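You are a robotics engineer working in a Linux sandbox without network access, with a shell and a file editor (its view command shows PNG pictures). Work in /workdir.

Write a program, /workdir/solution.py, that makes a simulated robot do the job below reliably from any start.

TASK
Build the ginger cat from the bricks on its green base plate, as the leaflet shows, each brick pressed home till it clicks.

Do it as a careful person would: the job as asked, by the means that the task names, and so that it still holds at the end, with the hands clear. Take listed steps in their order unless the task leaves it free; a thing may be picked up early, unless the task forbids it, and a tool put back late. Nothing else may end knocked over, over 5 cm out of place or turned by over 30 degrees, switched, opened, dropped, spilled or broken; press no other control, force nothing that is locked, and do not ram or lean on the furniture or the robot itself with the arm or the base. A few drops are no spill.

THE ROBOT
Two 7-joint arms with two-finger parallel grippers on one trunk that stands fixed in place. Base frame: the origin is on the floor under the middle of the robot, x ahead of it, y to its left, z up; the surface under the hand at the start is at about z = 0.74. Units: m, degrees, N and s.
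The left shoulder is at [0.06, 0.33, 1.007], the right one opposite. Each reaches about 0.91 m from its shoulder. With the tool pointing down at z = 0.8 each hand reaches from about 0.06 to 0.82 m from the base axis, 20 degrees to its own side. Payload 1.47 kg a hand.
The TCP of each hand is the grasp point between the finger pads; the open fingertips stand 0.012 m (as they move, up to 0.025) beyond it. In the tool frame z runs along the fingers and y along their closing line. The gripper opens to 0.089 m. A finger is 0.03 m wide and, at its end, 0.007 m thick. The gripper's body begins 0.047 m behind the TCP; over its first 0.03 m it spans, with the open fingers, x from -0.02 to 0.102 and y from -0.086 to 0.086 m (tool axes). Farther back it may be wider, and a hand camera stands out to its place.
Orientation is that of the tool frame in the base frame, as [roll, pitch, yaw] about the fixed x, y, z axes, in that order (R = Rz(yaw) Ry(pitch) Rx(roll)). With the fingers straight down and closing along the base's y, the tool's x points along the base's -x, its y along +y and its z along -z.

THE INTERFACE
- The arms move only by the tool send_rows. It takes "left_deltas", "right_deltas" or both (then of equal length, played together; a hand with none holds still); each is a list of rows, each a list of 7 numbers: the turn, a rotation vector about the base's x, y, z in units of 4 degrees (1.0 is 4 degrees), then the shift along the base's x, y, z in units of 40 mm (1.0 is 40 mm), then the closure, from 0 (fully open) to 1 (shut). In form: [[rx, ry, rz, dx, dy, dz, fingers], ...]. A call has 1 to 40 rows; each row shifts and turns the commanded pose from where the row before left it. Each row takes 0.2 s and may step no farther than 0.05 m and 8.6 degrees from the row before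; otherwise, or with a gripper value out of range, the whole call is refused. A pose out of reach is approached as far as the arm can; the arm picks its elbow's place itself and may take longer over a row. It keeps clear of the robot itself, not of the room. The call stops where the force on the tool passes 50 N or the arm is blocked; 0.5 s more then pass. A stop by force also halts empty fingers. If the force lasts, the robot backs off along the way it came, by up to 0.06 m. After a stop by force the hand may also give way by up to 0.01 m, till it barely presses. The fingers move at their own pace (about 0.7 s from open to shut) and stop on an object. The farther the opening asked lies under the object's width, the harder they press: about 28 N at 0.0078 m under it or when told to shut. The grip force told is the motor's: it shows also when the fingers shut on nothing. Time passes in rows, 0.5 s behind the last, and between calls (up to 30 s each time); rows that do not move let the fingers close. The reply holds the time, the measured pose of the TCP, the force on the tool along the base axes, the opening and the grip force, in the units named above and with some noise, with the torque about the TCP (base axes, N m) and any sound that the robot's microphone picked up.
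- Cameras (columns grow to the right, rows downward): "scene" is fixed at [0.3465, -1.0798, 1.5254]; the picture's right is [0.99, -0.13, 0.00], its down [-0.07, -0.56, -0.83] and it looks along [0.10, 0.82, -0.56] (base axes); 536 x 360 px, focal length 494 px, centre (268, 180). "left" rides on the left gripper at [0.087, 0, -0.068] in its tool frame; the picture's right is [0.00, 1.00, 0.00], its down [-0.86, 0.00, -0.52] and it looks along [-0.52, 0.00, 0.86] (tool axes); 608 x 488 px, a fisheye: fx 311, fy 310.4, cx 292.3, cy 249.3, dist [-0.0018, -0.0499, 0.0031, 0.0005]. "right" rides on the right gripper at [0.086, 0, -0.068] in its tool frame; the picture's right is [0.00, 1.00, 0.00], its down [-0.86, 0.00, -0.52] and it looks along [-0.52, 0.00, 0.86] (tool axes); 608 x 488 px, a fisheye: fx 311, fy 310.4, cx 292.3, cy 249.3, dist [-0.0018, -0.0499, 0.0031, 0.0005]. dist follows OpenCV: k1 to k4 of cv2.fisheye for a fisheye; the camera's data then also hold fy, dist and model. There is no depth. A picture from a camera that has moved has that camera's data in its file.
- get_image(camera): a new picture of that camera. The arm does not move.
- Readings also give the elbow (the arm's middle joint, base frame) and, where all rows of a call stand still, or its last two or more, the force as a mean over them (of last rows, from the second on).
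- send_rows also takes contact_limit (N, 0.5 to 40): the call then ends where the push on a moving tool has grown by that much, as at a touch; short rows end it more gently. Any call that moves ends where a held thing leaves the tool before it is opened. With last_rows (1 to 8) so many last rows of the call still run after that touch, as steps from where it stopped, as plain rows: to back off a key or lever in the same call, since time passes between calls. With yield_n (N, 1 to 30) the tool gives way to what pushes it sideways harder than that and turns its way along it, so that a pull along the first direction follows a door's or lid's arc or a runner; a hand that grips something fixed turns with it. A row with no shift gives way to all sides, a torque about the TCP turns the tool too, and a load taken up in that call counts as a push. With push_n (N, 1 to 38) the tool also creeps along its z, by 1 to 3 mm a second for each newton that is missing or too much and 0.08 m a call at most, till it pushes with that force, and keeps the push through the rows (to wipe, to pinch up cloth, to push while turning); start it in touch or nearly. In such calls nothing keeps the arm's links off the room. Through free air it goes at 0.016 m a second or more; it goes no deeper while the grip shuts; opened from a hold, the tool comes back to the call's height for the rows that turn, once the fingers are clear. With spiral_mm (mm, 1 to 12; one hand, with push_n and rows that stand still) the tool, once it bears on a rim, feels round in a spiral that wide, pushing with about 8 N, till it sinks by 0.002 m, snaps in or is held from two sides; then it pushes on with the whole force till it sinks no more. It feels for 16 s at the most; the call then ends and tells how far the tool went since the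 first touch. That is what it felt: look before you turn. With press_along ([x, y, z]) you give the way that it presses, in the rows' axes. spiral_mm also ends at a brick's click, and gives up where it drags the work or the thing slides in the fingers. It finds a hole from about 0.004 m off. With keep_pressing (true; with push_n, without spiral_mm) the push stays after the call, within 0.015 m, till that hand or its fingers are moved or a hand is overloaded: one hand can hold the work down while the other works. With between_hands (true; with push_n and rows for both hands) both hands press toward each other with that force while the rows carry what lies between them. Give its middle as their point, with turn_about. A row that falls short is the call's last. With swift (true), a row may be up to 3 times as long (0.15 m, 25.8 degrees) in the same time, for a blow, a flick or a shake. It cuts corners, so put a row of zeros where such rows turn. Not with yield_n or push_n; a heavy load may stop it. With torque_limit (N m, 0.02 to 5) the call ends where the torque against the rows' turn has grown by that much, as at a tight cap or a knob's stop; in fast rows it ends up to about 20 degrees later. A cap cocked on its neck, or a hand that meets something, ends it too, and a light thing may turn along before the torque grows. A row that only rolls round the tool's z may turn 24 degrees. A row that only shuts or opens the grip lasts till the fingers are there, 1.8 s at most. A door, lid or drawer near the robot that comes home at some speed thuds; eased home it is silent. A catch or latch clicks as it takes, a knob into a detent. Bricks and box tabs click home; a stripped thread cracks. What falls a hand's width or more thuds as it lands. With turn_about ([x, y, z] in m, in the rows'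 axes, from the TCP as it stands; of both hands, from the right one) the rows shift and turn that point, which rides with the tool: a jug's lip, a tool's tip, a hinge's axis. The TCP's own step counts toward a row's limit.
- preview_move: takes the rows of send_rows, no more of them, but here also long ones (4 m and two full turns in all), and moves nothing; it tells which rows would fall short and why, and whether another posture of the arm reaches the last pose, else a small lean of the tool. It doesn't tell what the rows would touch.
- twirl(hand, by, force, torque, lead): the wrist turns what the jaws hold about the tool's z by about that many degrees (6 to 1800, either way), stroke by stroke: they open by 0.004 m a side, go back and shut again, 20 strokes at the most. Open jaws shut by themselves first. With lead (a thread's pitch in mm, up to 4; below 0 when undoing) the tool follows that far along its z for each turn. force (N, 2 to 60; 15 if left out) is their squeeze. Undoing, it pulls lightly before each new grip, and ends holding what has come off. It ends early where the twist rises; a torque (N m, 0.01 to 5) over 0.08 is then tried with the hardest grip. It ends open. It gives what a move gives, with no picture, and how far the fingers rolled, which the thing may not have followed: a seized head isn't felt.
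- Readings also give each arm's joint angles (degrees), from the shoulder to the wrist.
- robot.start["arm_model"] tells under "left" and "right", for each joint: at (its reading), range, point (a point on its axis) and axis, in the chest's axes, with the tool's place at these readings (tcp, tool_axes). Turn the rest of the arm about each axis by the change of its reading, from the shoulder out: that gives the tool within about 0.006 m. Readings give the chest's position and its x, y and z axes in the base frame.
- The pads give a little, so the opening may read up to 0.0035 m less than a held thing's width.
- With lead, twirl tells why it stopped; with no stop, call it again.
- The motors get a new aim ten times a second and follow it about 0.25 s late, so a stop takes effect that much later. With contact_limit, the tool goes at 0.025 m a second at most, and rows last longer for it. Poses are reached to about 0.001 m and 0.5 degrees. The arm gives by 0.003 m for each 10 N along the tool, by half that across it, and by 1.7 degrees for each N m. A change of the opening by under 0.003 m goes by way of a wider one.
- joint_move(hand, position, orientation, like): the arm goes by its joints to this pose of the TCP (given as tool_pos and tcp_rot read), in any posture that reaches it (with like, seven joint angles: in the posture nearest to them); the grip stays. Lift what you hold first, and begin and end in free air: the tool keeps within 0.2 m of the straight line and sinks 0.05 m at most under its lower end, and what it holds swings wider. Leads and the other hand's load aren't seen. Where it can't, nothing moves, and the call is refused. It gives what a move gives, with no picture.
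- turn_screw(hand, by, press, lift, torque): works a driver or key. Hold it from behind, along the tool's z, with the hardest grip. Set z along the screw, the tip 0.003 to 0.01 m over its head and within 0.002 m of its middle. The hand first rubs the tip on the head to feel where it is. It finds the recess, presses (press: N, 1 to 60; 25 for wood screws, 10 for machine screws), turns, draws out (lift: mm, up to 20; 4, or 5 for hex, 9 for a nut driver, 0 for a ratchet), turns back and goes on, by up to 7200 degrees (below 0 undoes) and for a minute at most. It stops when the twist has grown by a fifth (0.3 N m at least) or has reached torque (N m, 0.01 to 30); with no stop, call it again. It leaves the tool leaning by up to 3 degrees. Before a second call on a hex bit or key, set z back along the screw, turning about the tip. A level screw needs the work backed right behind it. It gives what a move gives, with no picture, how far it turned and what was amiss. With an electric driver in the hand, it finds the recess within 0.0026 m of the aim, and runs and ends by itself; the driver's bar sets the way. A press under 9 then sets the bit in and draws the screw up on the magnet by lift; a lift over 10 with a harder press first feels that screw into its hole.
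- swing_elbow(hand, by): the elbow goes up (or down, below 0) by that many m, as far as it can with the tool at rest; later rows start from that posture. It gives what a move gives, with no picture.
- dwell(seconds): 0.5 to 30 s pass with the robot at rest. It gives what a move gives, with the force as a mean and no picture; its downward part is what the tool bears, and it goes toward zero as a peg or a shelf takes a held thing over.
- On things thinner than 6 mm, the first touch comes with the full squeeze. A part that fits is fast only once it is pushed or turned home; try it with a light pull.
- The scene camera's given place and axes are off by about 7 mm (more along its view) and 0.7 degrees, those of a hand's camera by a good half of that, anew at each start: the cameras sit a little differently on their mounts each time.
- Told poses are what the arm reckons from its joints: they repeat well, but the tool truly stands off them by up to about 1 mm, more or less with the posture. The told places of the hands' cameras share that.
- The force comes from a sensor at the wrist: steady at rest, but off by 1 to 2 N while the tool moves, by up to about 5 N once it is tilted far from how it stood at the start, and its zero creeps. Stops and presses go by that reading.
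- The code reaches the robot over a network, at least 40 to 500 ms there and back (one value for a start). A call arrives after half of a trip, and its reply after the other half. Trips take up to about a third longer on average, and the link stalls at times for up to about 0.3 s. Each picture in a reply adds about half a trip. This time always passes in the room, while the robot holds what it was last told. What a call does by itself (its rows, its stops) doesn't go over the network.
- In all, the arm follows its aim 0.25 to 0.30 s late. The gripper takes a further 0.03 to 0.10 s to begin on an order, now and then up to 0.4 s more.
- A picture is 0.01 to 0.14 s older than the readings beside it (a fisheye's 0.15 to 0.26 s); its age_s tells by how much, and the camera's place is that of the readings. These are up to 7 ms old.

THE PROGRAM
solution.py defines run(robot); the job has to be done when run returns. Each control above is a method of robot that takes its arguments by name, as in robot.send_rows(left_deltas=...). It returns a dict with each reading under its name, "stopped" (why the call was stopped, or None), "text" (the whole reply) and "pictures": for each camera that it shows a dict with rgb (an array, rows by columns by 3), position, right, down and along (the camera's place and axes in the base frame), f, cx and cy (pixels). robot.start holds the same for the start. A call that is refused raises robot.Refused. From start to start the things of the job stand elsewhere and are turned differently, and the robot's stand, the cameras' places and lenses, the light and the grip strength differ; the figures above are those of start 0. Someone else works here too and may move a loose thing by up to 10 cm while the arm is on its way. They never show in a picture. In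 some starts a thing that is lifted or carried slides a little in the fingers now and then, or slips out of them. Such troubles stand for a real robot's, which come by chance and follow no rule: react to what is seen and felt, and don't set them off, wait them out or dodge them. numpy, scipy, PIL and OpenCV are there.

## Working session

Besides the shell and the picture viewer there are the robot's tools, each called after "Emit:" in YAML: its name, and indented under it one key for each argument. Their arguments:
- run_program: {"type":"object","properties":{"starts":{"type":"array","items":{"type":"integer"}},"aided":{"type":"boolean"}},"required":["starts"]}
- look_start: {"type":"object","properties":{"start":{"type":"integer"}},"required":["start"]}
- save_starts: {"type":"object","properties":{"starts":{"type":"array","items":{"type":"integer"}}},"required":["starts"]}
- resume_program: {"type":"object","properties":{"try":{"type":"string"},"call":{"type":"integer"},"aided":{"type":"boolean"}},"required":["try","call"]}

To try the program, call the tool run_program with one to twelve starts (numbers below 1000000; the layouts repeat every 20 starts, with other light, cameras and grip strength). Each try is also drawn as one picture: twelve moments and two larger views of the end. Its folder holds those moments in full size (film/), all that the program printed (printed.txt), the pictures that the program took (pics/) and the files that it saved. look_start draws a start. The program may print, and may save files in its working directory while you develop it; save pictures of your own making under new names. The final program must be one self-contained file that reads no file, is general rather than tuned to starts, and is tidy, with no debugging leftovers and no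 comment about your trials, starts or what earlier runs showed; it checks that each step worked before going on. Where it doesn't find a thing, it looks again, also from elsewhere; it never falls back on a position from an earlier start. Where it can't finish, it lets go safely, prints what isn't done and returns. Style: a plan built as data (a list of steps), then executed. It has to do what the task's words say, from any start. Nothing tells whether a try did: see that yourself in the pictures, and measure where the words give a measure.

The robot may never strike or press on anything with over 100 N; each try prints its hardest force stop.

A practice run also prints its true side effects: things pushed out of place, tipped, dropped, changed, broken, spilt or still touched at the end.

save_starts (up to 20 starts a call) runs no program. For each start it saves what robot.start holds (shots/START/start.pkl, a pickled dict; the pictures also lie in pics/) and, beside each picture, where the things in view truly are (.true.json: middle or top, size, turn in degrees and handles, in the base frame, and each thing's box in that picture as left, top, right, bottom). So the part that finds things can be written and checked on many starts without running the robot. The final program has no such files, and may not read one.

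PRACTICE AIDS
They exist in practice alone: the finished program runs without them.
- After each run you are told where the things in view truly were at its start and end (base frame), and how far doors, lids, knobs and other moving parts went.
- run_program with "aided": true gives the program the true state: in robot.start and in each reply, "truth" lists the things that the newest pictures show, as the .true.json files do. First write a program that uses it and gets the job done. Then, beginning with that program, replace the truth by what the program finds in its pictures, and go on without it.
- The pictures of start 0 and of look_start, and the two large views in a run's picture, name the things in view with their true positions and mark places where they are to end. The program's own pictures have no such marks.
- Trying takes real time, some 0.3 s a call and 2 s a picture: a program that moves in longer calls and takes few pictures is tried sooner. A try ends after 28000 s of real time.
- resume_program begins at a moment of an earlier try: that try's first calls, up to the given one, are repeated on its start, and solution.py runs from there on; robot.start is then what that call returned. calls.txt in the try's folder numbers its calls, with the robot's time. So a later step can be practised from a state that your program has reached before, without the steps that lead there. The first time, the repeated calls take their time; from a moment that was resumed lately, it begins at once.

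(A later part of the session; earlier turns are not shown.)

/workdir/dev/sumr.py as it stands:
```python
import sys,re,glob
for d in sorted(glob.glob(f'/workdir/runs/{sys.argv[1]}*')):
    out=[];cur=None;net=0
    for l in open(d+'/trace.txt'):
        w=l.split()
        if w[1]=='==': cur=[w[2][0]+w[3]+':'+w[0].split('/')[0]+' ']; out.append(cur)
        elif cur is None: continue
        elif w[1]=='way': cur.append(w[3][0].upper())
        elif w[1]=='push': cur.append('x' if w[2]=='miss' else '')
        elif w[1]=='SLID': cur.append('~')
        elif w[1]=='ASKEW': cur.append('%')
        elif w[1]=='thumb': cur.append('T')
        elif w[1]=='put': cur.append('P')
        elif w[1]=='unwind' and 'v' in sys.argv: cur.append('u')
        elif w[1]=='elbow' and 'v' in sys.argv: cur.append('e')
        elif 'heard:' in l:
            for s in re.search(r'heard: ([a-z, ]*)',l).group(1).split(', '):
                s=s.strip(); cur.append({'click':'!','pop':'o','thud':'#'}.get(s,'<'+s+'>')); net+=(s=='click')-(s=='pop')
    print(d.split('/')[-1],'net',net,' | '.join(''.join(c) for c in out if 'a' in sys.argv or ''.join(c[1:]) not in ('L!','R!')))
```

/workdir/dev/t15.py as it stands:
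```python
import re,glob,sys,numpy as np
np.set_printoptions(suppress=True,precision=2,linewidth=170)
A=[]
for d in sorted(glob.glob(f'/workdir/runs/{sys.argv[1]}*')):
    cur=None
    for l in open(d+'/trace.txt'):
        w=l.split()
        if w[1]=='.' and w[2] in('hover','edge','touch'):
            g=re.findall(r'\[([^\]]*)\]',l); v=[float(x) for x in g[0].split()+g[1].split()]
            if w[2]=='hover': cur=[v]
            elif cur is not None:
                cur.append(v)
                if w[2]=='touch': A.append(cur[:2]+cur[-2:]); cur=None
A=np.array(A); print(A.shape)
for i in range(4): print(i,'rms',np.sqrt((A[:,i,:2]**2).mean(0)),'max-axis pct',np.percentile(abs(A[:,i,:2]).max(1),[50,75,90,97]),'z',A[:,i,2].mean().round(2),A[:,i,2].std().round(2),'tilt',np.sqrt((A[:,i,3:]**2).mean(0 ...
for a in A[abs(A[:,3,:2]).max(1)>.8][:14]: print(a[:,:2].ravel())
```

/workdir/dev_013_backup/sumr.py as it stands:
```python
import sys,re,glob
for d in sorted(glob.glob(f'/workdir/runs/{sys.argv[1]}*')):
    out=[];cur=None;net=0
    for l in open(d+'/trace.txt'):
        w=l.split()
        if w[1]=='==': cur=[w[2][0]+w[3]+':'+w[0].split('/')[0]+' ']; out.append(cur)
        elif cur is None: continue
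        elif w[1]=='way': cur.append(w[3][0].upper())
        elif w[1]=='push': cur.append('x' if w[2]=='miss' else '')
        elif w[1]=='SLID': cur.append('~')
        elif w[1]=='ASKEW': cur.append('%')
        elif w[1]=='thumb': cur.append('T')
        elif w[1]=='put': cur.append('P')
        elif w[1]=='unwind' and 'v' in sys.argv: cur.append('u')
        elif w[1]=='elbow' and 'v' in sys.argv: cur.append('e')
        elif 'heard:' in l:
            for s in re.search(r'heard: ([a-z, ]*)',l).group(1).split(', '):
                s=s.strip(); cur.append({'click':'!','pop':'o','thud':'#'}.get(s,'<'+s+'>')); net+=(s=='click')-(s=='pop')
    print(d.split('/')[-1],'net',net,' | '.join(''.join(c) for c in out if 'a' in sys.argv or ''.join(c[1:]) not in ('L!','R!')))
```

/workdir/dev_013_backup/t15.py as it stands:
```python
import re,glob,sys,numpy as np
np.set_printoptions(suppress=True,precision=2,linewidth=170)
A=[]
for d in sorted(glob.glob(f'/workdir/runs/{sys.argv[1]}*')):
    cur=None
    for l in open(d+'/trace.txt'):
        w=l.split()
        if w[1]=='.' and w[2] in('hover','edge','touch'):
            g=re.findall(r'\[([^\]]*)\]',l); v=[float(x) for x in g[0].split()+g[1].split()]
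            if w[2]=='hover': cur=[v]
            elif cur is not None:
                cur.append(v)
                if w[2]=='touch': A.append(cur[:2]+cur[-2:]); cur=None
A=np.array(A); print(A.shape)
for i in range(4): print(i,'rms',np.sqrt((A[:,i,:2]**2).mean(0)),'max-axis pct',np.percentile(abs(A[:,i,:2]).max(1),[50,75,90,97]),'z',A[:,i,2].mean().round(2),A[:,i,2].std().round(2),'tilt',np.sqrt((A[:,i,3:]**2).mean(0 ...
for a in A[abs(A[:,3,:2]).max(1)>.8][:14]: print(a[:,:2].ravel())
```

Emit:
run_program:
  starts: [104,106,107,110,112,113,114,115,116,117,118,119]

```text
start 104: the program ran to its end; ended at 846 s after 473 calls; force stops 0; side effects: none; picture: runs/016_start104/film.png
truly, at the start (base frame, m): green base plate middle [0.488, -0.043, 0.745], turned -70.0 degrees; white two-by-two brick middle [0.448, 0.078, 0.752], turned 49.0 degrees; white two-by-two brick middle [0.288, -0.186, 0.752], turned -83.0 degrees; orange two-by-two brick middle [0.372, -0.114, 0.752], turned -66.0 degrees; orange two-by-two brick middle [0.378, 0.056, 0.752], turned 52.0 degrees; orange two-by-six brick middle [0.356, 0.276, 0.752], turned 174.0 degrees; orange two-by-two brick middle [0.37, -0.271, 0.752], turned -168.0 degrees; brown two-by-two brick middle [0.493, -0.167, 0.752], turned -73.0 degrees; white two-by-two brick middle [0.245, 0.153, 0.752], turned 73.0 degrees; orange two-by-two brick middle [0.394, -0.395, 0.752], turned 70.0 degrees; red two-by-two building plate middle [0.457, 0.242, 0.745], turned -8.0 degrees; brown two-by-two brick middle [0.498, 0.152, 0.752], turned 112.0 degrees; white two-by-four brick middle [0.478, -0.321, 0.752], turned -143.0 degrees; light green one-by-two brick middle [0.388, -0.005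, 0.752], turned -44.0 degrees; orange two-by-two brick middle [0.227, -0.066, 0.752], turned 114.0 degrees; light green one-by-two brick middle [0.27, 0.057, 0.752], turned -98.0 degrees
truly, at the end (base frame, m): green base plate middle [0.487, -0.043, 0.745], turned -72.0 degrees; white two-by-two brick middle [0.497, -0.074, 0.816], turned 18.0 degrees; white two-by-two brick middle [0.497, -0.074, 0.758], turned 108.0 degrees; orange two-by-two brick middle [0.473, 0.002, 0.835], turned 108.0 degrees; orange two-by-two brick middle [0.378, 0.056, 0.752], turned 52.0 degrees; orange two-by-six brick middle [0.487, -0.043, 0.797], turned 108.0 degrees; orange two-by-two brick middle [0.477, -0.013, 0.777], turned 18.0 degrees; brown two-by-two brick middle [0.471, -0.144, 0.756], turned 158.0 degrees; white two-by-two brick middle [0.477, -0.013, 0.758], turned -72.0 degrees; orange two-by-two brick middle [0.478, -0.013, 0.816], turned 18.0 degrees; brown two-by-two brick middle [0.487, -0.043, 0.816], turned 18.0 degrees; white two-by-four brick middle [0.497, -0.074, 0.841], turned -72.0 degrees; light green one-by-two brick middle [0.388, -0.005, 0.752], turned -44.0 degrees; orange two-by-two brick middle [0.497, -0.074, 0.777], turned -72.0 degrees; light green one-by-two brick middle [0.27, 0.057, 0.752], turned -98.0 degrees; orange two-by-two sloped brick middle [0.252, 0.209, 0.752], turned -59.0 degrees
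brown 2x2 of panel 5: the right arm was stopped: stopped in row 16 (right hand): the held thing left the tool; the commanded pose is now the measured one
brown 2x2 of panel 7: no such brick was found
Stopped: no such brick was found
Not built: brown 2x2 of panel 7, lime 1x2 of panel 8, orange 2x2 of panel 8, lime 1x2 of panel 8, orange slope of panel 9, orange slope of panel 9, white round of panel 9
built 11 calls 473 pics 99 real 1133 cpu 145

start 106: the program ran to its end; ended at 971 s after 556 calls; force stops 0; side effects: none; picture: runs/016_start106/film.png
truly, at the start (base frame, m): green base plate middle [0.587, 0.013, 0.745], turned 18.0 degrees; white two-by-two brick middle [0.351, -0.237, 0.752], turned -159.0 degrees; white two-by-two brick middle [0.616, -0.226, 0.752], turned -97.0 degrees; orange two-by-two brick middle [0.517, 0.403, 0.752], turned 136.0 degrees; orange two-by-two brick middle [0.52, -0.137, 0.752], turned -99.0 degrees; orange two-by-six brick middle [0.675, 0.316, 0.752], turned 143.0 degrees; orange two-by-two brick middle [0.396, 0.013, 0.752], turned 146.0 degrees; brown two-by-two brick middle [0.431, -0.06, 0.752], turned -33.0 degrees; white two-by-two brick middle [0.372, 0.295, 0.752], turned -89.0 degrees; orange two-by-two brick middle [0.339, 0.077, 0.752], turned 43.0 degrees; red two-by-two building plate middle [0.562, 0.224, 0.745], turned 0.0 degrees; brown two-by-two brick middle [0.43, 0.342, 0.752], turned 106.0 degrees; white two-by-four brick middle [0.546, -0.322, 0.752], turned -83.0 degrees; light green one-by-two brick middle [0.642, 0.173, 0.752], turned -158.0 degrees; orange two-by-two brick middle [0.403, 0.09, 0.752], turned 73.0 degrees; light green one-by-two brick middle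 [0.478, -0.188, 0.752], turned 2.0 degrees
truly, at the end (base frame, m): green base plate middle [0.586, 0.018, 0.745], turned 20.0 degrees; white two-by-two brick middle [0.556, 0.007, 0.758], turned -70.0 degrees; white two-by-two brick middle [0.556, 0.007, 0.816], turned 20.0 degrees; orange two-by-two brick middle [0.632, 0.034, 0.835], turned -160.0 degrees; orange two-by-two brick middle [0.556, 0.007, 0.861], turned 20.0 degrees; orange two-by-six brick middle [0.586, 0.018, 0.797], turned -160.0 degrees; orange two-by-two brick middle [0.617, 0.029, 0.816], turned 20.0 degrees; brown two-by-two brick middle [0.632, 0.034, 0.854], turned 110.0 degrees; white two-by-two brick middle [0.616, 0.029, 0.758], turned 20.0 degrees; orange two-by-two brick middle [0.556, 0.007, 0.777], turned -160.0 degrees; brown two-by-two brick middle [0.586, 0.018, 0.816], turned -70.0 degrees; white two-by-four brick middle [0.556, 0.007, 0.841], turned 20.0 degrees; light green one-by-two brick middle [0.579, 0.015, 0.861], turned 110.0 degrees; orange two-by-two brick middle [0.616, 0.029, 0.777], turned -160.0 degrees; light green one-by-two brick middle [0.534, -0.001, 0.861], turned 110.0 degrees; orange two-by-two sloped brick middle [0.542, 0.001, 0.88], turned 20.0 degrees
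The cat is built, and every brick has clicked home.
built 18 calls 556 pics 106 real 1299 cpu 123

start 107: the program ran to its end; ended at 1115 s after 608 calls; force stops 0; side effects: none; picture: runs/016_start107/film.png
truly, at the start (base frame, m): green base plate middle [0.528, -0.075, 0.745], turned 15.0 degrees; white two-by-two brick middle [0.441, -0.353, 0.752], turned -169.0 degrees; white two-by-two brick middle [0.639, -0.299, 0.752], turned -40.0 degrees; orange two-by-two brick middle [0.582, 0.244, 0.752], turned 0.0 degrees; orange two-by-two brick middle [0.537, 0.072, 0.752], turned 22.0 degrees; orange two-by-six brick middle [0.398, 0.238, 0.752], turned 121.0 degrees; orange two-by-two brick middle [0.354, -0.278, 0.752], turned -9.0 degrees; brown two-by-two brick middle [0.459, -0.216, 0.752], turned -111.0 degrees; white two-by-two brick middle [0.449, 0.086, 0.752], turned 151.0 degrees; orange two-by-two brick middle [0.64, -0.016, 0.752], turned -133.0 degrees; red two-by-two building plate middle [0.619, 0.096, 0.745], turned 53.0 degrees; brown two-by-two brick middle [0.327, 0.111, 0.752], turned -110.0 degrees; white two-by-four brick middle [0.624, -0.208, 0.752], turned -33.0 degrees; light green one-by-two brick middle [0.475, 0.153, 0.752], turned 66.0 degrees; orange two-by-two brick middle [0.36, -0.048, 0.752], turned -173.0 degrees; light green one-by-two brick middle [0.596, 0.186, 0.752], turned 155.0 degrees
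truly, at the end (base frame, m): green base plate middle [0.529, -0.079, 0.745], turned 15.0 degrees; white two-by-two brick middle [0.498, -0.087, 0.758], turned -75.0 degrees; white two-by-two brick middle [0.498, -0.088, 0.816], turned 15.0 degrees; orange two-by-two brick middle [0.56, -0.071, 0.816], turned -75.0 degrees; orange two-by-two brick middle [0.575, -0.066, 0.835], turned 15.0 degrees; orange two-by-six brick middle [0.529, -0.079, 0.796], turned -165.0 degrees; orange two-by-two brick middle [0.498, -0.087, 0.777], turned 106.0 degrees; brown two-by-two brick middle [0.529, -0.079, 0.816], turned 15.0 degrees; orange two-by-two brick middle [0.498, -0.088, 0.861], turned -165.0 degrees; brown two-by-two brick middle [0.575, -0.066, 0.854], turned -165.0 degrees; white two-by-four brick middle [0.498, -0.088, 0.841], turned 15.0 degrees; light green one-by-two brick middle [0.475, -0.094, 0.861], turned -75.0 degrees; orange two-by-two brick middle [0.56, -0.071, 0.777], turned -165.0 degrees; light green one-by-two brick middle [0.521, -0.081, 0.86], turned -75.0 degrees; orange two-by-two sloped brick middle [0.483, -0.092, 0.88], turned 15.0 degrees; orange two-by-two sloped brick middle [0.514, -0.083, 0.88], turned -165.0 degrees
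white 2x2 of panel 2: the brick is not where it was seen
orange 2x2 of panel 3: the fingers did not close on the brick's sides
orange 2x2 of panel 3: the brick is not where it was seen
lime 1x2 of panel 8: the brick is not where it was seen
The cat is built, and every brick has clicked home.
built 18 calls 608 pics 114 real 1401 cpu 145

start 110: the program ran to its end; ended at 1085 s after 555 calls; force stops 0; side effects: none; picture: runs/016_start110/film.png
truly, at the start (base frame, m): green base plate middle [0.421, 0.058, 0.745], turned -99.0 degrees; white two-by-two brick middle [0.528, 0.068, 0.752], turned -61.0 degrees; white two-by-two brick middle [0.469, -0.395, 0.752], turned 44.0 degrees; orange two-by-two brick middle [0.464, -0.108, 0.752], turned -160.0 degrees; orange two-by-two brick middle [0.576, -0.194, 0.752], turned 149.0 degrees; orange two-by-six brick middle [0.746, 0.176, 0.752], turned 20.0 degrees; orange two-by-two brick middle [0.7, -0.075, 0.752], turned -37.0 degrees; brown two-by-two brick middle [0.669, -0.298, 0.752], turned -130.0 degrees; white two-by-two brick middle [0.517, 0.374, 0.752], turned 162.0 degrees; orange two-by-two brick middle [0.52, -0.036, 0.752], turned 130.0 degrees; red two-by-two building plate middle [0.587, 0.258, 0.745], turned 72.0 degrees; brown two-by-two brick middle [0.427, 0.282, 0.752], turned -55.0 degrees; white two-by-four brick middle [0.59, -0.092, 0.752], turned -65.0 degrees; light green one-by-two brick middle [0.705, 0.252, 0.752], turned -71.0 degrees; orange two-by-two brick middle [0.615, 0.138, 0.752], turned -176.0 degrees; light green one-by-two brick middle [0.651, 0.008, 0.752], turned 45.0 degrees
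truly, at the end (base frame, m): green base plate middle [0.418, 0.058, 0.745], turned -100.0 degrees; brown two-by-two brick middle [0.409, 0.011, 0.854], turned 170.0 degrees; orange two-by-two brick middle [0.412, 0.027, 0.816], turned 170.0 degrees; brown two-by-two brick middle [0.418, 0.058, 0.816], turned -11.0 degrees; white two-by-four brick middle [0.424, 0.09, 0.841], turned -100.0 degrees; light green one-by-two brick middle [0.419, 0.066, 0.86], turned 169.0 degrees; orange two-by-two sloped brick middle [0.421, 0.074, 0.88], turned 80.0 degrees; orange two-by-two sloped brick middle [0.427, 0.105, 0.88], turned -100.0 degrees; white round brick middle [0.409, 0.011, 0.873], turned 170.0 degrees
orange slope of panel 9: the fingers did not close on the brick's sides
orange slope of panel 9: the brick is not where it was seen
The cat is built, and every brick has clicked home.
built 18 calls 555 pics 108 real 1408 cpu 136

start 112: the program ran to its end; ended at 909 s after 533 calls; force stops 0; side effects: none; picture: runs/016_start112/film.png
truly, at the start (base frame, m): green base plate middle [0.512, -0.235, 0.745], turned 99.0 degrees; white two-by-two brick middle [0.565, -0.398, 0.752], turned -110.0 degrees; white two-by-two brick middle [0.507, -0.397, 0.752], turned 95.0 degrees; orange two-by-two brick middle [0.472, 0.127, 0.752], turned -33.0 degrees; orange two-by-two brick middle [0.321, -0.221, 0.752], turned -146.0 degrees; orange two-by-six brick middle [0.446, 0.207, 0.752], turned -142.0 degrees; orange two-by-two brick middle [0.413, -0.117, 0.752], turned 177.0 degrees; brown two-by-two brick middle [0.379, -0.347, 0.752], turned 4.0 degrees; white two-by-two brick middle [0.331, 0.053, 0.752], turned 17.0 degrees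; orange two-by-two brick middle [0.238, -0.207, 0.752], turned -41.0 degrees; red two-by-two building plate middle [0.307, 0.198, 0.745], turned -37.0 degrees; brown two-by-two brick middle [0.397, 0.052, 0.752], turned -172.0 degrees; white two-by-four brick middle [0.403, -0.252, 0.752], turned -10.0 degrees; light green one-by-two brick middle [0.547, 0.018, 0.752], turned -116.0 degrees; orange two-by-two brick middle [0.455, 0.034, 0.752], turned 169.0 degrees; light green one-by-two brick middle [0.465, -0.105, 0.752], turned 76.0 degrees
truly, at the end (base frame, m): green base plate middle [0.507, -0.238, 0.745], turned 97.0 degrees; white two-by-two brick middle [0.511, -0.27, 0.816], turned 97.0 degrees; white two-by-two brick middle [0.511, -0.27, 0.758], turned -173.0 degrees; orange two-by-two brick middle [0.511, -0.27, 0.861], turned -173.0 degrees; orange two-by-two brick middle [0.503, -0.206, 0.777], turned 7.0 degrees; orange two-by-six brick middle [0.507, -0.238, 0.797], turned -83.0 degrees; orange two-by-two brick middle [0.503, -0.206, 0.816], turned 97.0 degrees; brown two-by-two brick middle [0.507, -0.238, 0.816], turned -83.0 degrees; white two-by-two brick middle [0.503, -0.206, 0.758], turned -83.0 degrees; orange two-by-two brick middle [0.511, -0.27, 0.777], turned 97.0 degrees; red two-by-two building plate middle [0.511, -0.27, 0.829], turned 97.0 degrees; brown two-by-two brick middle [0.501, -0.19, 0.854], turned 97.0 degrees; white two-by-four brick middle [0.511, -0.27, 0.841], turned -83.0 degrees; light green one-by-two brick middle [0.514, -0.294, 0.861], turned 7.0 degrees; orange two-by-two brick middle [0.501, -0.19, 0.835], turned -83.0 degrees; light green one-by-two brick middle [0.508, -0.246, 0.86], turned 7.0 degrees
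The cat is built, and every brick has clicked home.
built 18 calls 533 pics 106 real 1216 cpu 108

start 113: the program ran to its end; ended at 1125 s after 575 calls; force stops 0; side effects: none; picture: runs/016_start113/film.png
truly, at the start (base frame, m): green base plate middle [0.61, -0.324, 0.745], turned -159.0 degrees; white two-by-two brick middle [0.639, -0.155, 0.752], turned 3.0 degrees; white two-by-two brick middle [0.464, -0.352, 0.752], turned 90.0 degrees; orange two-by-two brick middle [0.443, 0.077, 0.752], turned 153.0 degrees; orange two-by-two brick middle [0.422, -0.452, 0.752], turned 44.0 degrees; orange two-by-six brick middle [0.566, -0.023, 0.752], turned -165.0 degrees; orange two-by-two brick middle [0.488, -0.494, 0.752], turned -166.0 degrees; brown two-by-two brick middle [0.602, -0.478, 0.752], turned -32.0 degrees; white two-by-two brick middle [0.398, 0.002, 0.752], turned -152.0 degrees; orange two-by-two brick middle [0.496, -0.087, 0.752], turned 29.0 degrees; red two-by-two building plate middle [0.626, 0.085, 0.745], turned -155.0 degrees; brown two-by-two brick middle [0.613, 0.178, 0.752], turned -109.0 degrees; white two-by-four brick middle [0.565, -0.135, 0.752], turned -78.0 degrees; light green one-by-two brick middle [0.358, 0.087, 0.752], turned -122.0 degrees; orange two-by-two brick middle [0.52, 0.131, 0.752], turned -14.0 degrees; light green one-by-two brick middle [0.563, 0.258, 0.752], turned -28.0 degrees
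truly, at the end (base frame, m): green base plate middle [0.606, -0.327, 0.745], turned -160.0 degrees; white two-by-two brick middle [0.576, -0.338, 0.816], turned 110.0 degrees; white two-by-two brick middle [0.576, -0.338, 0.758], turned -160.0 degrees; orange two-by-two brick middle [0.651, -0.31, 0.835], turned -160.0 degrees; orange two-by-two brick middle [0.635, -0.316, 0.816], turned -160.0 degrees; orange two-by-six brick middle [0.606, -0.327, 0.797], turned -160.0 degrees; orange two-by-two brick middle [0.576, -0.338, 0.777], turned -70.0 degrees; brown two-by-two brick middle [0.605, -0.327, 0.816], turned 110.0 degrees; white two-by-two brick middle [0.636, -0.316, 0.758], turned -70.0 degrees; orange two-by-two brick middle [0.636, -0.316, 0.777], turned 20.0 degrees; red two-by-two building plate middle [0.576, -0.338, 0.829], turned -160.0 degrees; brown two-by-two brick middle [0.651, -0.31, 0.854], turned 20.0 degrees; white two-by-four brick middle [0.576, -0.338, 0.841], turned 20.0 degrees; light green one-by-two brick middle [0.553, -0.346, 0.861], turned -70.0 degrees; orange two-by-two brick middle [0.576, -0.338, 0.861], turned -160.0 degrees; light green one-by-two brick middle [0.598, -0.33, 0.86], turned -69.0 degrees
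orange 2x2 of panel 3: the right arm was stopped: stopped in row 11 (right hand): the held thing left the tool; the commanded pose is now the measured one
The cat is built, and every brick has clicked home.
built 18 calls 575 pics 114 real 1371 cpu 125

start 114: the program ran to its end; ended at 1390 s after 637 calls; force stops 0; side effects: none; picture: runs/016_start114/film.png
truly, at the start (base frame, m): green base plate middle [0.575, 0.111, 0.745], turned 56.0 degrees; white two-by-two brick middle [0.459, -0.02, 0.752], turned -68.0 degrees; white two-by-two brick middle [0.514, -0.088, 0.752], turned -58.0 degrees; orange two-by-two brick middle [0.637, 0.355, 0.752], turned -113.0 degrees; orange two-by-two brick middle [0.352, -0.277, 0.752], turned -170.0 degrees; orange two-by-six brick middle [0.732, 0.274, 0.752], turned -41.0 degrees; orange two-by-two brick middle [0.628, -0.157, 0.752], turned -73.0 degrees; brown two-by-two brick middle [0.567, -0.07, 0.752], turned -177.0 degrees; white two-by-two brick middle [0.443, 0.205, 0.752], turned 11.0 degrees; orange two-by-two brick middle [0.704, 0.126, 0.752], turned 141.0 degrees; red two-by-two building plate middle [0.334, 0.044, 0.745], turned 106.0 degrees; brown two-by-two brick middle [0.582, 0.256, 0.752], turned -21.0 degrees; white two-by-four brick middle [0.384, -0.156, 0.752], turned -8.0 degrees; light green one-by-two brick middle [0.645, 0.235, 0.752], turned -31.0 degrees; orange two-by-two brick middle [0.43, 0.048, 0.752], turned -130.0 degrees; light green one-by-two brick middle [0.51, 0.334, 0.752], turned -86.0 degrees
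truly, at the end (base frame, m): green base plate middle [0.57, 0.11, 0.745], turned 56.0 degrees; white two-by-two brick middle [0.587, 0.136, 0.758], turned 146.0 degrees; white two-by-two brick middle [0.552, 0.083, 0.816], turned -34.0 degrees; orange two-by-two brick middle [0.587, 0.136, 0.816], turned 146.0 degrees; orange two-by-two brick middle [0.552, 0.083, 0.777], turned -34.0 degrees; orange two-by-six brick middle [0.57, 0.11, 0.796], turned 56.0 degrees; brown two-by-two brick middle [0.597, 0.15, 0.854], turned 56.0 degrees; white two-by-two brick middle [0.552, 0.083, 0.758], turned 56.0 degrees; orange two-by-two brick middle [0.597, 0.15, 0.835], turned -34.0 degrees; brown two-by-two brick middle [0.57, 0.11, 0.816], turned -124.0 degrees; white two-by-four brick middle [0.552, 0.083, 0.841], turned 56.0 degrees; light green one-by-two brick middle [0.565, 0.103, 0.861], turned 146.0 degrees; orange two-by-two brick middle [0.587, 0.136, 0.777], turned 56.0 degrees; light green one-by-two brick middle [0.538, 0.063, 0.86], turned -34.0 degrees; orange two-by-two sloped brick middle [0.542, 0.07, 0.88], turned 56.0 degrees; orange two-by-two sloped brick middle [0.56, 0.096, 0.88], turned -124.0 degrees
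orange slope of panel 9: the brick is not where it was seen
The cat is built, and every brick has clicked home.
built 18 calls 637 pics 125 real 1699 cpu 194

start 115: the program ran to its end; ended at 1429 s after 677 calls; force stops 0; side effects: none; picture: runs/016_start115/film.png
truly, at the start (base frame, m): green base plate middle [0.53, -0.112, 0.745], turned 162.0 degrees; white two-by-two brick middle [0.532, 0.03, 0.752], turned 163.0 degrees; white two-by-two brick middle [0.353, -0.19, 0.752], turned 98.0 degrees; orange two-by-two brick middle [0.691, 0.228, 0.752], turned 80.0 degrees; orange two-by-two brick middle [0.343, -0.38, 0.752], turned 55.0 degrees; orange two-by-six brick middle [0.643, 0.078, 0.752], turned 144.0 degrees; orange two-by-two brick middle [0.288, 0.03, 0.752], turned 145.0 degrees; brown two-by-two brick middle [0.423, -0.356, 0.752], turned 95.0 degrees; white two-by-two brick middle [0.446, 0.084, 0.752], turned 121.0 degrees; orange two-by-two brick middle [0.424, -0.257, 0.752], turned 145.0 degrees; red two-by-two building plate middle [0.353, 0.281, 0.745], turned -4.0 degrees; brown two-by-two brick middle [0.327, 0.091, 0.752], turned 142.0 degrees; white two-by-four brick middle [0.396, -0.081, 0.752], turned -163.0 degrees; light green one-by-two brick middle [0.493, 0.28, 0.752], turned 87.0 degrees; orange two-by-two brick middle [0.388, 0.003, 0.752], turned 165.0 degrees; light green one-by-two brick middle [0.431, 0.189, 0.752], turned -134.0 degrees
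truly, at the end (base frame, m): green base plate middle [0.532, -0.112, 0.745], turned 160.0 degrees; orange two-by-six brick middle [0.532, -0.112, 0.797], turned 160.0 degrees; orange two-by-two brick middle [0.562, -0.123, 0.816], turned -110.0 degrees; brown two-by-two brick middle [0.532, -0.112, 0.816], turned -110.0 degrees; brown two-by-two brick middle [0.577, -0.128, 0.854], turned 160.0 degrees; white two-by-four brick middle [0.502, -0.101, 0.841], turned -20.0 degrees; light green one-by-two brick middle [0.524, -0.109, 0.86], turned 70.0 degrees; orange two-by-two brick middle [0.577, -0.128, 0.835], turned 160.0 degrees; orange two-by-two sloped brick middle [0.487, -0.095, 0.88], turned -20.0 degrees; orange two-by-two sloped brick middle [0.517, -0.106, 0.88], turned 160.0 degrees; white round brick middle [0.577, -0.128, 0.873], turned -110.0 degrees
lime 1x2 of panel 8: the brick is not where it was seen
lime 1x2 of panel 8: the brick is not where it was seen
lime 1x2 of panel 8: ledger 10 of 13
lime 1x2 of panel 8: the brick is not where it was seen
The cat is built, and every brick has clicked home.
built 18 calls 677 pics 130 real 1608 cpu 147

start 116: the program ran to its end; ended at 881 s after 530 calls; force stops 0; side effects: none; picture: runs/016_start116/film.png
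truly, at the start (base frame, m): green base plate middle [0.402, -0.105, 0.745], turned 44.0 degrees; white two-by-two brick middle [0.6, -0.226, 0.752], turned -28.0 degrees; white two-by-two brick middle [0.56, -0.376, 0.752], turned -84.0 degrees; orange two-by-two brick middle [0.549, 0.038, 0.752], turned 135.0 degrees; orange two-by-two brick middle [0.541, -0.243, 0.752], turned -115.0 degrees; orange two-by-six brick middle [0.578, -0.071, 0.752], turned 172.0 degrees; orange two-by-two brick middle [0.372, -0.228, 0.752], turned 125.0 degrees; brown two-by-two brick middle [0.348, -0.375, 0.752], turned -151.0 degrees; white two-by-two brick middle [0.631, 0.218, 0.752], turned -42.0 degrees; orange two-by-two brick middle [0.524, -0.434, 0.752], turned -167.0 degrees; red two-by-two building plate middle [0.418, 0.015, 0.745], turned 11.0 degrees; brown two-by-two brick middle [0.458, 0.135, 0.752], turned 129.0 degrees; white two-by-four brick middle [0.429, -0.443, 0.752], turned 55.0 degrees; light green one-by-two brick middle [0.432, 0.189, 0.752], turned 129.0 degrees; orange two-by-two brick middle [0.638, -0.285, 0.752], turned -101.0 degrees; light green one-by-two brick middle [0.429, 0.247, 0.752], turned -119.0 degrees
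truly, at the end (base frame, m): green base plate middle [0.398, -0.105, 0.745], turned 45.0 degrees; orange two-by-two brick middle [0.375, -0.128, 0.861], turned 45.0 degrees; orange two-by-two brick middle [0.421, -0.082, 0.816], turned 45.0 degrees; orange two-by-six brick middle [0.398, -0.105, 0.796], turned -135.0 degrees; brown two-by-two brick middle [0.398, -0.105, 0.816], turned 135.0 degrees; white two-by-two brick middle [0.375, -0.127, 0.816], turned 135.0 degrees; orange two-by-two brick middle [0.421, -0.082, 0.777], turned -45.0 degrees; brown two-by-two brick middle [0.432, -0.071, 0.854], turned -135.0 degrees; white two-by-four brick middle [0.375, -0.127, 0.841], turned -135.0 degrees; light green one-by-two brick middle [0.358, -0.144, 0.86], turned 135.0 degrees; orange two-by-two brick middle [0.432, -0.071, 0.835], turned 45.0 degrees; light green one-by-two brick middle [0.392, -0.111, 0.861], turned 135.0 degrees; orange two-by-two sloped brick middle [0.387, -0.116, 0.88], turned -135.0 degrees; orange two-by-two sloped brick middle [0.364, -0.139, 0.88], turned 45.0 degrees; white round brick middle [0.432, -0.071, 0.873], turned 45.0 degrees
The cat is built, and every brick has clicked home.
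built 18 calls 530 pics 104 real 1217 cpu 129

start 117: the program ran to its end; ended at 1261 s after 613 calls; force stops 0; side effects: none; picture: runs/016_start117/film.png
truly, at the start (base frame, m): green base plate middle [0.401, -0.043, 0.745], turned -92.0 degrees; white two-by-two brick middle [0.47, -0.144, 0.752], turned 71.0 degrees; white two-by-two brick middle [0.559, -0.2, 0.752], turned -47.0 degrees; orange two-by-two brick middle [0.344, 0.249, 0.752], turned 79.0 degrees; orange two-by-two brick middle [0.483, -0.391, 0.752], turned -108.0 degrees; orange two-by-six brick middle [0.624, 0.185, 0.752], turned -99.0 degrees; orange two-by-two brick middle [0.266, -0.213, 0.752], turned -138.0 degrees; brown two-by-two brick middle [0.385, -0.353, 0.752], turned -101.0 degrees; white two-by-two brick middle [0.253, -0.021, 0.752], turned -107.0 degrees; orange two-by-two brick middle [0.342, 0.087, 0.752], turned 136.0 degrees; red two-by-two building plate middle [0.402, 0.108, 0.745], turned -28.0 degrees; brown two-by-two brick middle [0.425, 0.227, 0.752], turned 151.0 degrees; white two-by-four brick middle [0.46, -0.245, 0.752], turned -175.0 degrees; light green one-by-two brick middle [0.247, 0.305, 0.752], turned 89.0 degrees; orange two-by-two brick middle [0.597, 0.051, 0.752], turned 142.0 degrees; light green one-by-two brick middle [0.356, -0.208, 0.752], turned -178.0 degrees
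truly, at the end (base frame, m): green base plate middle [0.398, -0.043, 0.745], turned -91.0 degrees; orange two-by-two brick middle [0.399, 0.005, 0.835], turned 89.0 degrees; brown two-by-two brick middle [0.398, -0.043, 0.816], turned 89.0 degrees; brown two-by-two brick middle [0.399, 0.005, 0.854], turned -1.0 degrees; white two-by-four brick middle [0.397, -0.075, 0.841], turned -91.0 degrees; light green one-by-two brick middle [0.397, -0.051, 0.86], turned 179.0 degrees; orange two-by-two brick middle [0.397, -0.075, 0.861], turned 89.0 degrees; light green one-by-two brick middle [0.396, -0.099, 0.861], turned -1.0 degrees; orange two-by-two sloped brick middle [0.396, -0.091, 0.88], turned 89.0 degrees; orange two-by-two sloped brick middle [0.397, -0.059, 0.88], turned -91.0 degrees; white round brick middle [0.399, 0.005, 0.873], turned -91.0 degrees
The cat is built, and every brick has clicked home.
built 18 calls 613 pics 117 real 1531 cpu 133

start 118: the program ran to its end; ended at 1139 s after 647 calls; force stops 0; side effects: none; picture: runs/016_start118/film.png
truly, at the start (base frame, m): green base plate middle [0.598, -0.184, 0.745], turned -9.0 degrees; white two-by-two brick middle [0.528, -0.04, 0.752], turned 146.0 degrees; white two-by-two brick middle [0.382, -0.192, 0.752], turned -93.0 degrees; orange two-by-two brick middle [0.351, 0.095, 0.752], turned 173.0 degrees; orange two-by-two brick middle [0.371, -0.044, 0.752], turned 88.0 degrees; orange two-by-six brick middle [0.657, 0.333, 0.752], turned 7.0 degrees; orange two-by-two brick middle [0.565, -0.312, 0.752], turned -43.0 degrees; brown two-by-two brick middle [0.485, -0.162, 0.752], turned -171.0 degrees; white two-by-two brick middle [0.418, 0.129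, 0.752], turned -171.0 degrees; orange two-by-two brick middle [0.363, -0.119, 0.752], turned -1.0 degrees; red two-by-two building plate middle [0.355, 0.264, 0.745], turned 10.0 degrees; brown two-by-two brick middle [0.43, 0.056, 0.752], turned 175.0 degrees; white two-by-four brick middle [0.419, 0.205, 0.752], turned 18.0 degrees; light green one-by-two brick middle [0.5, 0.32, 0.752], turned 81.0 degrees; orange two-by-two brick middle [0.541, 0.047, 0.752], turned -37.0 degrees; light green one-by-two brick middle [0.351, 0.191, 0.752], turned 131.0 degrees
truly, at the end (base frame, m): green base plate middle [0.597, -0.186, 0.745], turned -11.0 degrees; white two-by-two brick middle [0.628, -0.192, 0.758], turned 169.0 degrees; white two-by-two brick middle [0.566, -0.18, 0.758], turned -11.0 degrees; orange two-by-two brick middle [0.644, -0.195, 0.835], turned 169.0 degrees; orange two-by-two brick middle [0.628, -0.192, 0.777], turned 79.0 degrees; orange two-by-six brick middle [0.597, -0.186, 0.797], turned 169.0 degrees; orange two-by-two brick middle [0.628, -0.192, 0.816], turned 169.0 degrees; brown two-by-two brick middle [0.644, -0.195, 0.854], turned -11.0 degrees; white two-by-two brick middle [0.565, -0.18, 0.816], turned -11.0 degrees; orange two-by-two brick middle [0.565, -0.18, 0.777], turned -11.0 degrees; brown two-by-two brick middle [0.597, -0.186, 0.816], turned -11.0 degrees; white two-by-four brick middle [0.566, -0.18, 0.841], turned -11.0 degrees; light green one-by-two brick middle [0.589, -0.184, 0.86], turned -101.0 degrees; orange two-by-two brick middle [0.566, -0.18, 0.861], turned 169.0 degrees; light green one-by-two brick middle [0.542, -0.175, 0.861], turned 79.0 degrees; orange two-by-two sloped brick middle [0.581, -0.183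, 0.88], turned 169.0 degrees
orange 2x6 of panel 4: the brick is not where it was seen
The cat is built, and every brick has clicked home.
built 18 calls 647 pics 123 real 1439 cpu 136

start 119: the program ran to its end; ended at 1270 s after 623 calls; force stops 0; side effects: none; picture: runs/016_start119/film.png
truly, at the start (base frame, m): green base plate middle [0.512, 0.008, 0.745], turned 177.0 degrees; white two-by-two brick middle [0.615, -0.106, 0.752], turned -93.0 degrees; white two-by-two brick middle [0.351, -0.158, 0.752], turned 129.0 degrees; orange two-by-two brick middle [0.532, 0.302, 0.752], turned -91.0 degrees; orange two-by-two brick middle [0.526, -0.244, 0.752], turned 106.0 degrees; orange two-by-six brick middle [0.661, -0.039, 0.752], turned -20.0 degrees; orange two-by-two brick middle [0.608, -0.217, 0.752], turned -38.0 degrees; brown two-by-two brick middle [0.478, -0.314, 0.752], turned -164.0 degrees; white two-by-two brick middle [0.699, 0.121, 0.752], turned 129.0 degrees; orange two-by-two brick middle [0.419, -0.166, 0.752], turned -176.0 degrees; red two-by-two building plate middle [0.477, -0.143, 0.745], turned -10.0 degrees; brown two-by-two brick middle [0.585, 0.112, 0.752], turned 41.0 degrees; white two-by-four brick middle [0.404, -0.253, 0.752], turned -9.0 degrees; light green one-by-two brick middle [0.446, 0.148, 0.752], turned -71.0 degrees; orange two-by-two brick middle [0.357, 0.05, 0.752], turned -117.0 degrees; light green one-by-two brick middle [0.423, 0.443, 0.752], turned -126.0 degrees
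truly, at the end (base frame, m): green base plate middle [0.503, 0.006, 0.745], turned 175.0 degrees; white two-by-two brick middle [0.535, 0.003, 0.758], turned -5.0 degrees; white two-by-two brick middle [0.471, 0.008, 0.758], turned -95.0 degrees; orange two-by-two brick middle [0.535, 0.003, 0.816], turned 175.0 degrees; orange two-by-two brick middle [0.551, 0.002, 0.835], turned 176.0 degrees; orange two-by-six brick middle [0.503, 0.006, 0.797], turned -5.0 degrees; orange two-by-two brick middle [0.471, 0.008, 0.861], turned 86.0 degrees; brown two-by-two brick middle [0.503, 0.006, 0.816], turned -4.0 degrees; white two-by-two brick middle [0.471, 0.008, 0.816], turned -95.0 degrees; orange two-by-two brick middle [0.471, 0.008, 0.777], turned -5.0 degrees; red two-by-two building plate middle [0.471, 0.008, 0.829], turned 86.0 degrees; brown two-by-two brick middle [0.551, 0.002, 0.854], turned 85.0 degrees; white two-by-four brick middle [0.471, 0.008, 0.841], turned 176.0 degrees; light green one-by-two brick middle [0.495, 0.006, 0.86], turned 85.0 degrees; orange two-by-two brick middle [0.535, 0.003, 0.777], turned -5.0 degrees; light green one-by-two brick middle [0.447, 0.01, 0.861], turned -95.0 degrees
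white 2x4 of panel 7: the brick is not where it was seen
lime 1x2 of panel 8: the brick is not where it was seen
orange slope of panel 9: the brick is not where it was seen
The cat is built, and every brick has clicked home.
built 18 calls 623 pics 118 real 1531 cpu 160
```

```bash
cd /workdir; export OMP_NUM_THREADS=1
mkdir -p keep; cp dev/p[1-4]_*.py keep/; python dev/sumr.py 016; grep -h OTHER runs/016*/trace.txt | head -3; grep -h " mount " runs/016*/trace.txt | sed 's/.*(//' | tr '\n' ' '; echo; grep -B4 -A8 "held thing" runs/016*/trace.txt | sed 's/runs.016_start//; s/.trace.txt//' | cut -c1-260
```

```text
016_start104 net 11 w2x2:63 Lx! | o2x2:107 Rxx! | b2x2:255 R<thud stopped in row> | o2x2:352 Rx! | b2x2:423 
016_start106 net 18 b2x2:206 Lx!
016_start107 net 18 w2x2:37 Rx! | w2x2:79 R | o2x2:109 R | o2x2:121 R | o2x2:318 Rx! | l1x2:419 R | l1x2:425 Lx!
016_start110 net 18 l1x2:364 Lx! | oslope:463 L | oslope:471 L
016_start112 net 18 w2x2:36 Rx!
016_start113 net 18 w2x2:64 Rx! | o2x2:105 R | o2x2:140 R~! | b2x2:349 LPR! | o2x2:418 R~! | l1x2:447 LPR!
016_start114 net 18 w2x2:64 Lxx! | w2x2:120 L~! | b2x2:267 L~! | l1x2:489 Lx! | oslope:532 Lx! | oslope:574 L | oslope:581 L~!
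016_start115 net 18 o2x2:313 Rx! | b2x2:384 Rx! | l1x2:429 R | l1x2:434 R | l1x2:437 LooxoxT!T | o2x2:517 L!!!x! | l1x2:560 R
016_start116 net 18 
016_start117 net 18 w2x2:86 Rx! | w2x2:215 Rx! | l1x2:428 Rx!
016_start118 net 18 o2x2:96 Rxx! | o2x6:178 L | o2x6:182 LPR! | o2x2:341 Rx! | o2x2:456 Rx! | l1x2:499 LPR! | oslope:571 LPR!
016_start119 net 18 b2x2:212 R~T! | o2x2:256 L~x!oT! | w2x4:368 R | l1x2:428 R | l1x2:489 Lx! | oslope:557 R
0.131 0.103 0.129 0.116) 0.189 0.147 0.145 0.167) 0.164 0.121 0.192 0.167) 0.164 0.205 0.219 0.169) 0.165 0.135 0.153 0.168) 0.211 0.186 0.141 0.176) 0.118 0.15 0.234 0.246) 0.105 0.137 0.159 0.206) 0.223 0.191 0.146 0.153) 0.133 0.144 0.153 0.117) 0.141 0.166 0.139 0.0949) 0.136 0.129 0.117 0.128) 0.307 0.149 0.194 0.14) 0.176 0.159 0.124 0.149) 0.569 0.175 0.32 0.329) 0.144 0.177 0.0918 0.121 0.259 0.115 0.102) 0.22 0.529 0.256 0.376) 0.242 0.173 0.158 0.218 0.235 0.196 0.123) 0.166 0.155 0.165 0.228) 0.0872 0.117 0.204 0.213) 0.245 0.212 0.298 0.305) 0.213 0.155 0.201 0.232) 0.0556 0.0957 0.0714 0.0388) 0.149 0.167 0.164 0.134) 0.119 0.114 0.0909 0.178) 0.161 0.172 0.108 0.155) 
104-261/50 close-up [-0.16 -0.82 -0.01] -0.0152 0.672 room 0.0364 [-28.13 0.67 -2.06 4.90 24.18]
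104-264/50 gripped 0.0316 28 [0.70 0.20 0.20] [0.12 1.01 -1.28] [0.10 -0.00 -0.06]
104-265/51 held [0.42 0.48 -0.02] [-0.00 -0.03 0.25] 0.406
104-266/51    gap [-0.83 -0.41 0.88] [0.03 -0.10 0.06]
104:267/51    ! right (heard: thud stopped in row 16 (right hand): the held thing left the tool; the commanded pose is now the measured one) [0.489 -0.097 0.872] [0.50 0.30 0.00] 0
104:267/51 MISHAP the right arm was stopped: stopped in row 16 (right hand): the held thing left the tool; the commanded pose is now the measured one
104-267/51 == brown 2x2 of panel 5
104-268/51    gap [-1.10 -1.40 0.50] [-0.30 -0.20 -0.20]
104-269/51 way 2.08 left (brown 2x2) [0.499 0.152 0.750] twist 224 149 lean [-0.00 0.00]
104-270/51    gap [-0.98 0.79 -0.73] [-0.02 0.32 -0.01]
104-270/51    gap [-0.80 0.79 -0.73] [-0.02 0.32 -0.01]
104-271/52 close-up [0.00 0.71 0.07] 0.0808 0.695 room 0.0372 [-26.29 -0.32 -4.66 5.21 25.53]
104-272/52    gap [-0.18 1.18 0.10] [-0.02 0.32 -0.09]
104-274/52 gripped 0.0316 27.9 [0.50 0.30 -0.50] [0.02 -0.83 -0.30] [0.10 -0.30 0.09]
--
113-108/26 close-up [0.19 -0.00 -0.01] 0.0675 0.625 room 0.0188 [-17.35 -1.17 23.43 5.78 -10.65]
113-111/26 gripped 0.0316 28.4 [-0.20 0.60 0.60] [0.53 -1.15 -0.66] [-0.00 0.20 0.05]
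113-112/27 held [0.17 -0.03 -0.01] [-0.00 -0.02 -0.11] 0.681
113-113/27    gap [0.52 -1.20 0.26] [-0.14 0.14 -0.05]
113:114/27    ! right (stopped in row 11 (right hand): the held thing left the tool; the commanded pose is now the measured one) [0.483 -0.408 0.814] [0.30 0.60 0.50] 0
113:114/27 MISHAP the right arm was stopped: stopped in row 11 (right hand): the held thing left the tool; the commanded pose is now the measured one
113-114/27 == orange 2x2 of panel 3
113-115/27 way 1.95 right (orange 2x2) [0.487 -0.494 0.749] twist 235 158 lean [0.00 0.00]
113-116/27    gap [-0.34 0.92 0.71] [-0.22 0.05 -0.01]
113-116/27    gap [-0.34 0.80 0.71] [-0.22 0.05 -0.01]
113-117/28 close-up [-0.02 0.20 0.04] -0.0193 0.687 room 0.038 [-19.61 -1.33 23.05 7.00 -9.08]
113-120/28 gripped 0.0316 28.1 [-0.20 0.30 0.80] [-0.51 0.31 -0.56] [-0.10 0.20 -0.01]
113-121/29 held [-0.34 0.05 -0.03] [-0.00 -0.00 0.13] 0.533
113-122/29    gap [-0.52 0.52 1.06] [-0.22 0.05 0.01]
```

```bash
cd /workdir; export OMP_NUM_THREADS=1; python dev/t15.py 016 | head -5; python dev/presses.py 016 "not any(s[5] for s in S) and p['kind']=='press'" | awk 'NF<3{printf "%s\n",$0;next}{print $1,$2,$4,$5,$6,$11,$13,$14,$15,$16,$17}' ; python dev/t17.py 016; python dev/presses.py 016_start115 "437<c<560" | cut -c1-170
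```

```text
(237, 4, 6)
0 rms [0.48 0.5 ] max-axis pct [0.54 0.75 0.94 1.14] z 8.61 0.39 tilt [0.13 0.14 0.17]
1 rms [0.44 0.42] max-axis pct [0.47 0.63 0.83 1.  ] z 7.58 0.4 tilt [0.13 0.14 0.17]
2 rms [0.4  0.39] max-axis pct [0.44 0.58 0.76 0.87] z 5.54 0.4 tilt [0.13 0.14 0.17]
3 rms [0.42 0.43] max-axis pct [0.47 0.63 0.79 1.  ] z 3.53 0.48 tilt [0.13 0.13 0.17]
016_start104
80/22 w2x22 xy0.3,-0.5 3.9/2 3.8/4 3.7/19 tilt0.4,0.2 at-6,3 [-0.56 -1.27 4.12]
128/29 o2x23 xy-0.6,0.7 4.0/3 4.0/4 3.7/19 tilt0.2,-0.2 at8,-4 [0.10 0.20 3.55]
143/31 o2x23 xy0.8,0.6 4.2/3 4.2/4 3.9/18 tilt0.2,0.1 at-11,-1 [1.18 0.55 4.21]
371/70 o2x26 xy-0.8,0.7 4.0/3 4.0/3 3.8/14 tilt0.2,-0.4 at12,-6 [-0.47 0.09 3.86]
016_start106
223/47 b2x25 xy0.4,1.0 4.6/4 4.6/3 4.4/17 tilt-0.4,0.2 at-1,-19 [0.42 0.98 4.90]
016_start107
51/17 w2x22 xy0.1,0.5 4.4/4 4.1/3 4.0/17 tilt-0.0,0.3 at-5,0 [0.68 0.43 4.33]
336/67 o2x26 xy-0.0,-0.4 4.1/3 4.0/3 4.0/12 tilt-0.4,0.3 at8,-4 [0.41 -0.30 4.03]
442/85 l1x28 xy0.3,0.6 4.0/2 4.0/4 3.8/11 tilt0.2,0.3 at-4,-4 [0.15 -0.40 3.55]
016_start110
380/77 l1x28 xy-0.6,-0.4 5.3/6 5.3/4 5.1/12 tilt0.2,-0.1 at-4,15 [-0.38 -0.00 5.08]
016_start112
50/17 w2x22 xy-0.6,-0.3 4.2/4 4.2/3 4.0/19 tilt0.1,-0.3 at5,-5 [-0.87 -0.30 4.18]
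016_start113
78/22 w2x22 xy-0.1,-0.7 4.0/2 4.2/3 4.0/17 tilt0.3,0.1 at5,12 [0.61 -0.87 3.85]
016_start114
78/29 w2x22 xy-0.6,0.5 3.6/2 3.7/5 3.3/18 tilt0.2,-0.1 at8,-2 [-0.56 0.33 3.40]
93/31 w2x22 xy0.1,0.2 3.8/2 3.8/4 3.6/18 tilt0.2,0.4 at-14,3 [1.12 0.16 3.76]
506/103 l1x28 xy0.3,1.0 4.2/4 4.1/3 4.1/12 tilt0.3,-0.4 at1,-16 [0.35 1.54 3.95]
546/110 oslope9 xy0.4,-0.6 4.1/2 4.1/4 4.0/18 tilt-0.3,0.1 at-3,2 [0.72 0.06 4.01]
016_start115
329/73 o2x26 xy-0.5,-0.8 3.6/2 3.6/4 3.5/12 tilt0.4,-0.1 at9,17 [-0.76 -1.78 3.88]
402/85 b2x27 xy-0.2,-1.1 4.4/4 4.3/4 4.0/18 tilt0.4,0.0 at2,8 [0.51 -1.55 4.07]
455/94 l1x28 xy-0.5,-0.2 4.6/3 4.6/4 3.8/12 tilt-0.0,0.2 at6,2 [0.65 -0.44 3.16]
470/96 l1x28 xy-0.4,-0.4 3.9/2 3.8/4 -0.2/7 tilt-0.1,-0.1 at-5,6 [2.53 -0.19 -0.10]
016_start116
016_start117
102/29 w2x22 xy0.2,1.1 4.6/5 4.6/4 4.4/19 tilt-0.2,0.1 at-3,-2 [0.97 1.24 4.35]
232/51 w2x25 xy-0.4,0.3 5.2/4 5.3/4 5.1/17 tilt-0.1,0.1 at-13,-2 [0.41 -0.32 4.83]
445/88 l1x28 xy-0.3,1.1 4.8/4 4.8/3 4.5/11 tilt-0.2,-0.0 at4,-9 [-0.02 0.86 4.19]
016_start118
110/27 o2x23 xy-0.4,-0.3 4.7/4 4.9/3 4.8/18 tilt0.0,0.2 at-2,3 [0.44 0.28 4.62]
125/29 o2x23 xy-0.8,-0.9 4.3/4 4.3/3 4.2/20 tilt0.1,0.0 at10,14 [0.12 -1.33 4.41]
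355/71 o2x26 xy-0.1,-0.6 4.0/3 4.1/3 4.0/12 tilt0.1,0.1 at9,13 [0.34 -1.13 4.52]
471/93 o2x28 xy-0.5,0.3 3.5/3 3.5/4 3.5/17 tilt-0.3,-0.0 at3,5 [-0.46 0.29 3.73]
016_start119
230/50 b2x25 xy0.2,0.0 4.2/3 4.0/3 0.8/17 tilt0.0,-0.3 at14,1 [0.68 -0.02 0.68]
273/57 o2x25 xy-0.3,0.0 4.4/3 4.4/4 4.2/18 tilt0.0,-0.2 at17,3 [-1.75 -0.09 4.31]
504/98 l1x28 xy-0.7,0.1 3.6/2 3.6/4 3.4/12 tilt0.3,0.1 at0,5 [-0.52 0.07 3.70]
std [0.734 0.392 0.493 0.397 0.61  0.388 0.114]
corr [ 1.    -0.034  0.248  0.147  0.173  0.078 -0.097]
104 R n6 z 0.15+-0.20 dx -0.37+-0.31; L n5 z 0.06+-0.55 dx -0.33+-0.20;
106 R n6 z 0.11+-0.27 dx 0.28+-0.34; L n12 z 0.24+-0.38 dx -0.21+-0.40;
107 R n10 z 0.09+-0.35 dx -0.32+-0.45; L n8 z 0.15+-0.26 dx 0.08+-0.18;
110 R n8 z -0.08+-0.21 dx 0.04+-0.22; L n10 z -0.20+-0.22 dx -0.06+-0.31;
112 R n18 z 0.07+-0.18 dx 0.09+-0.22;
113 R n18 z -0.38+-1.04 dx -0.11+-0.41;
114 R n5 z -0.05+-0.34 dx -0.02+-0.26; L n13 z -0.70+-1.71 dx -0.20+-0.48;
115 R n10 z -0.06+-0.36 dx 0.21+-0.31; L n8 z -0.30+-1.34 dx -0.22+-0.27;
116 R n13 z 0.27+-0.28 dx 0.05+-0.37; L n5 z 0.02+-0.19 dx -0.14+-0.46;
117 R n12 z -0.19+-0.62 dx 0.03+-0.52; L n6 z 0.40+-0.31 dx -0.21+-0.23;
118 R n18 z -0.25+-0.37 dx -0.03+-0.38;
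119 R n8 z -0.02+-0.34 dx -0.25+-0.39; L n9 z -0.34+-0.88 dx -0.26+-0.25;
016_start115
455/94 l1x28 p xy-0.5,-0.2 4.6/3 4.6/4 4.3/6 4.3/9 3.9/10 3.8/12 3.8/12 3.8/2 tilt-0.0,0.2 at6,2 [0.65 -0.44 3.16] [-0.11 -0.25 0.14]
470/96 l1x28 p xy-0.4,-0.4 3.9/2 3.8/4 3.8/7 3.3/9 3.2/10 3.0/12 -0.2/7 0.1/1 tilt-0.1,-0.1 at-5,6 [2.53 -0.19 -0.10] [-0.05 -0.20 0.24]
492/100 l1x28 t xy-0.2,-0.4 1.7/-0 -0.4/2 -0.6/6 -0.7/10 -1.5/10! -1.6/14 -1.7/15 -1.3/3 tilt-0.1,0.3 at2,-1 
507/101 l1x28 t xy0.5,0.2 0.6/0 -0.2/3 -0.3/8 -0.4/10 -0.5/16 -0.6/22 -0.6/20 -0.3/4 tilt-0.0,0.3 at1,4 
533/105 o2x28 p xy-0.9,-0.6 5.7/3 5.5/3 4.8/5 3.8/9! 3.7/14 3.6/19 3.6/17 3.6/4 tilt0.1,0.1 at11,-4 [-2.06 -0.52 3.56] [-0.02 0.03 -0.14]
548/107 o2x28 p xy0.4,0.2 3.0/1 2.8/2 2.5/7 -0.1/8 -0.7/13! -0.7/2 tilt-0.0,0.2 at2,1 
```

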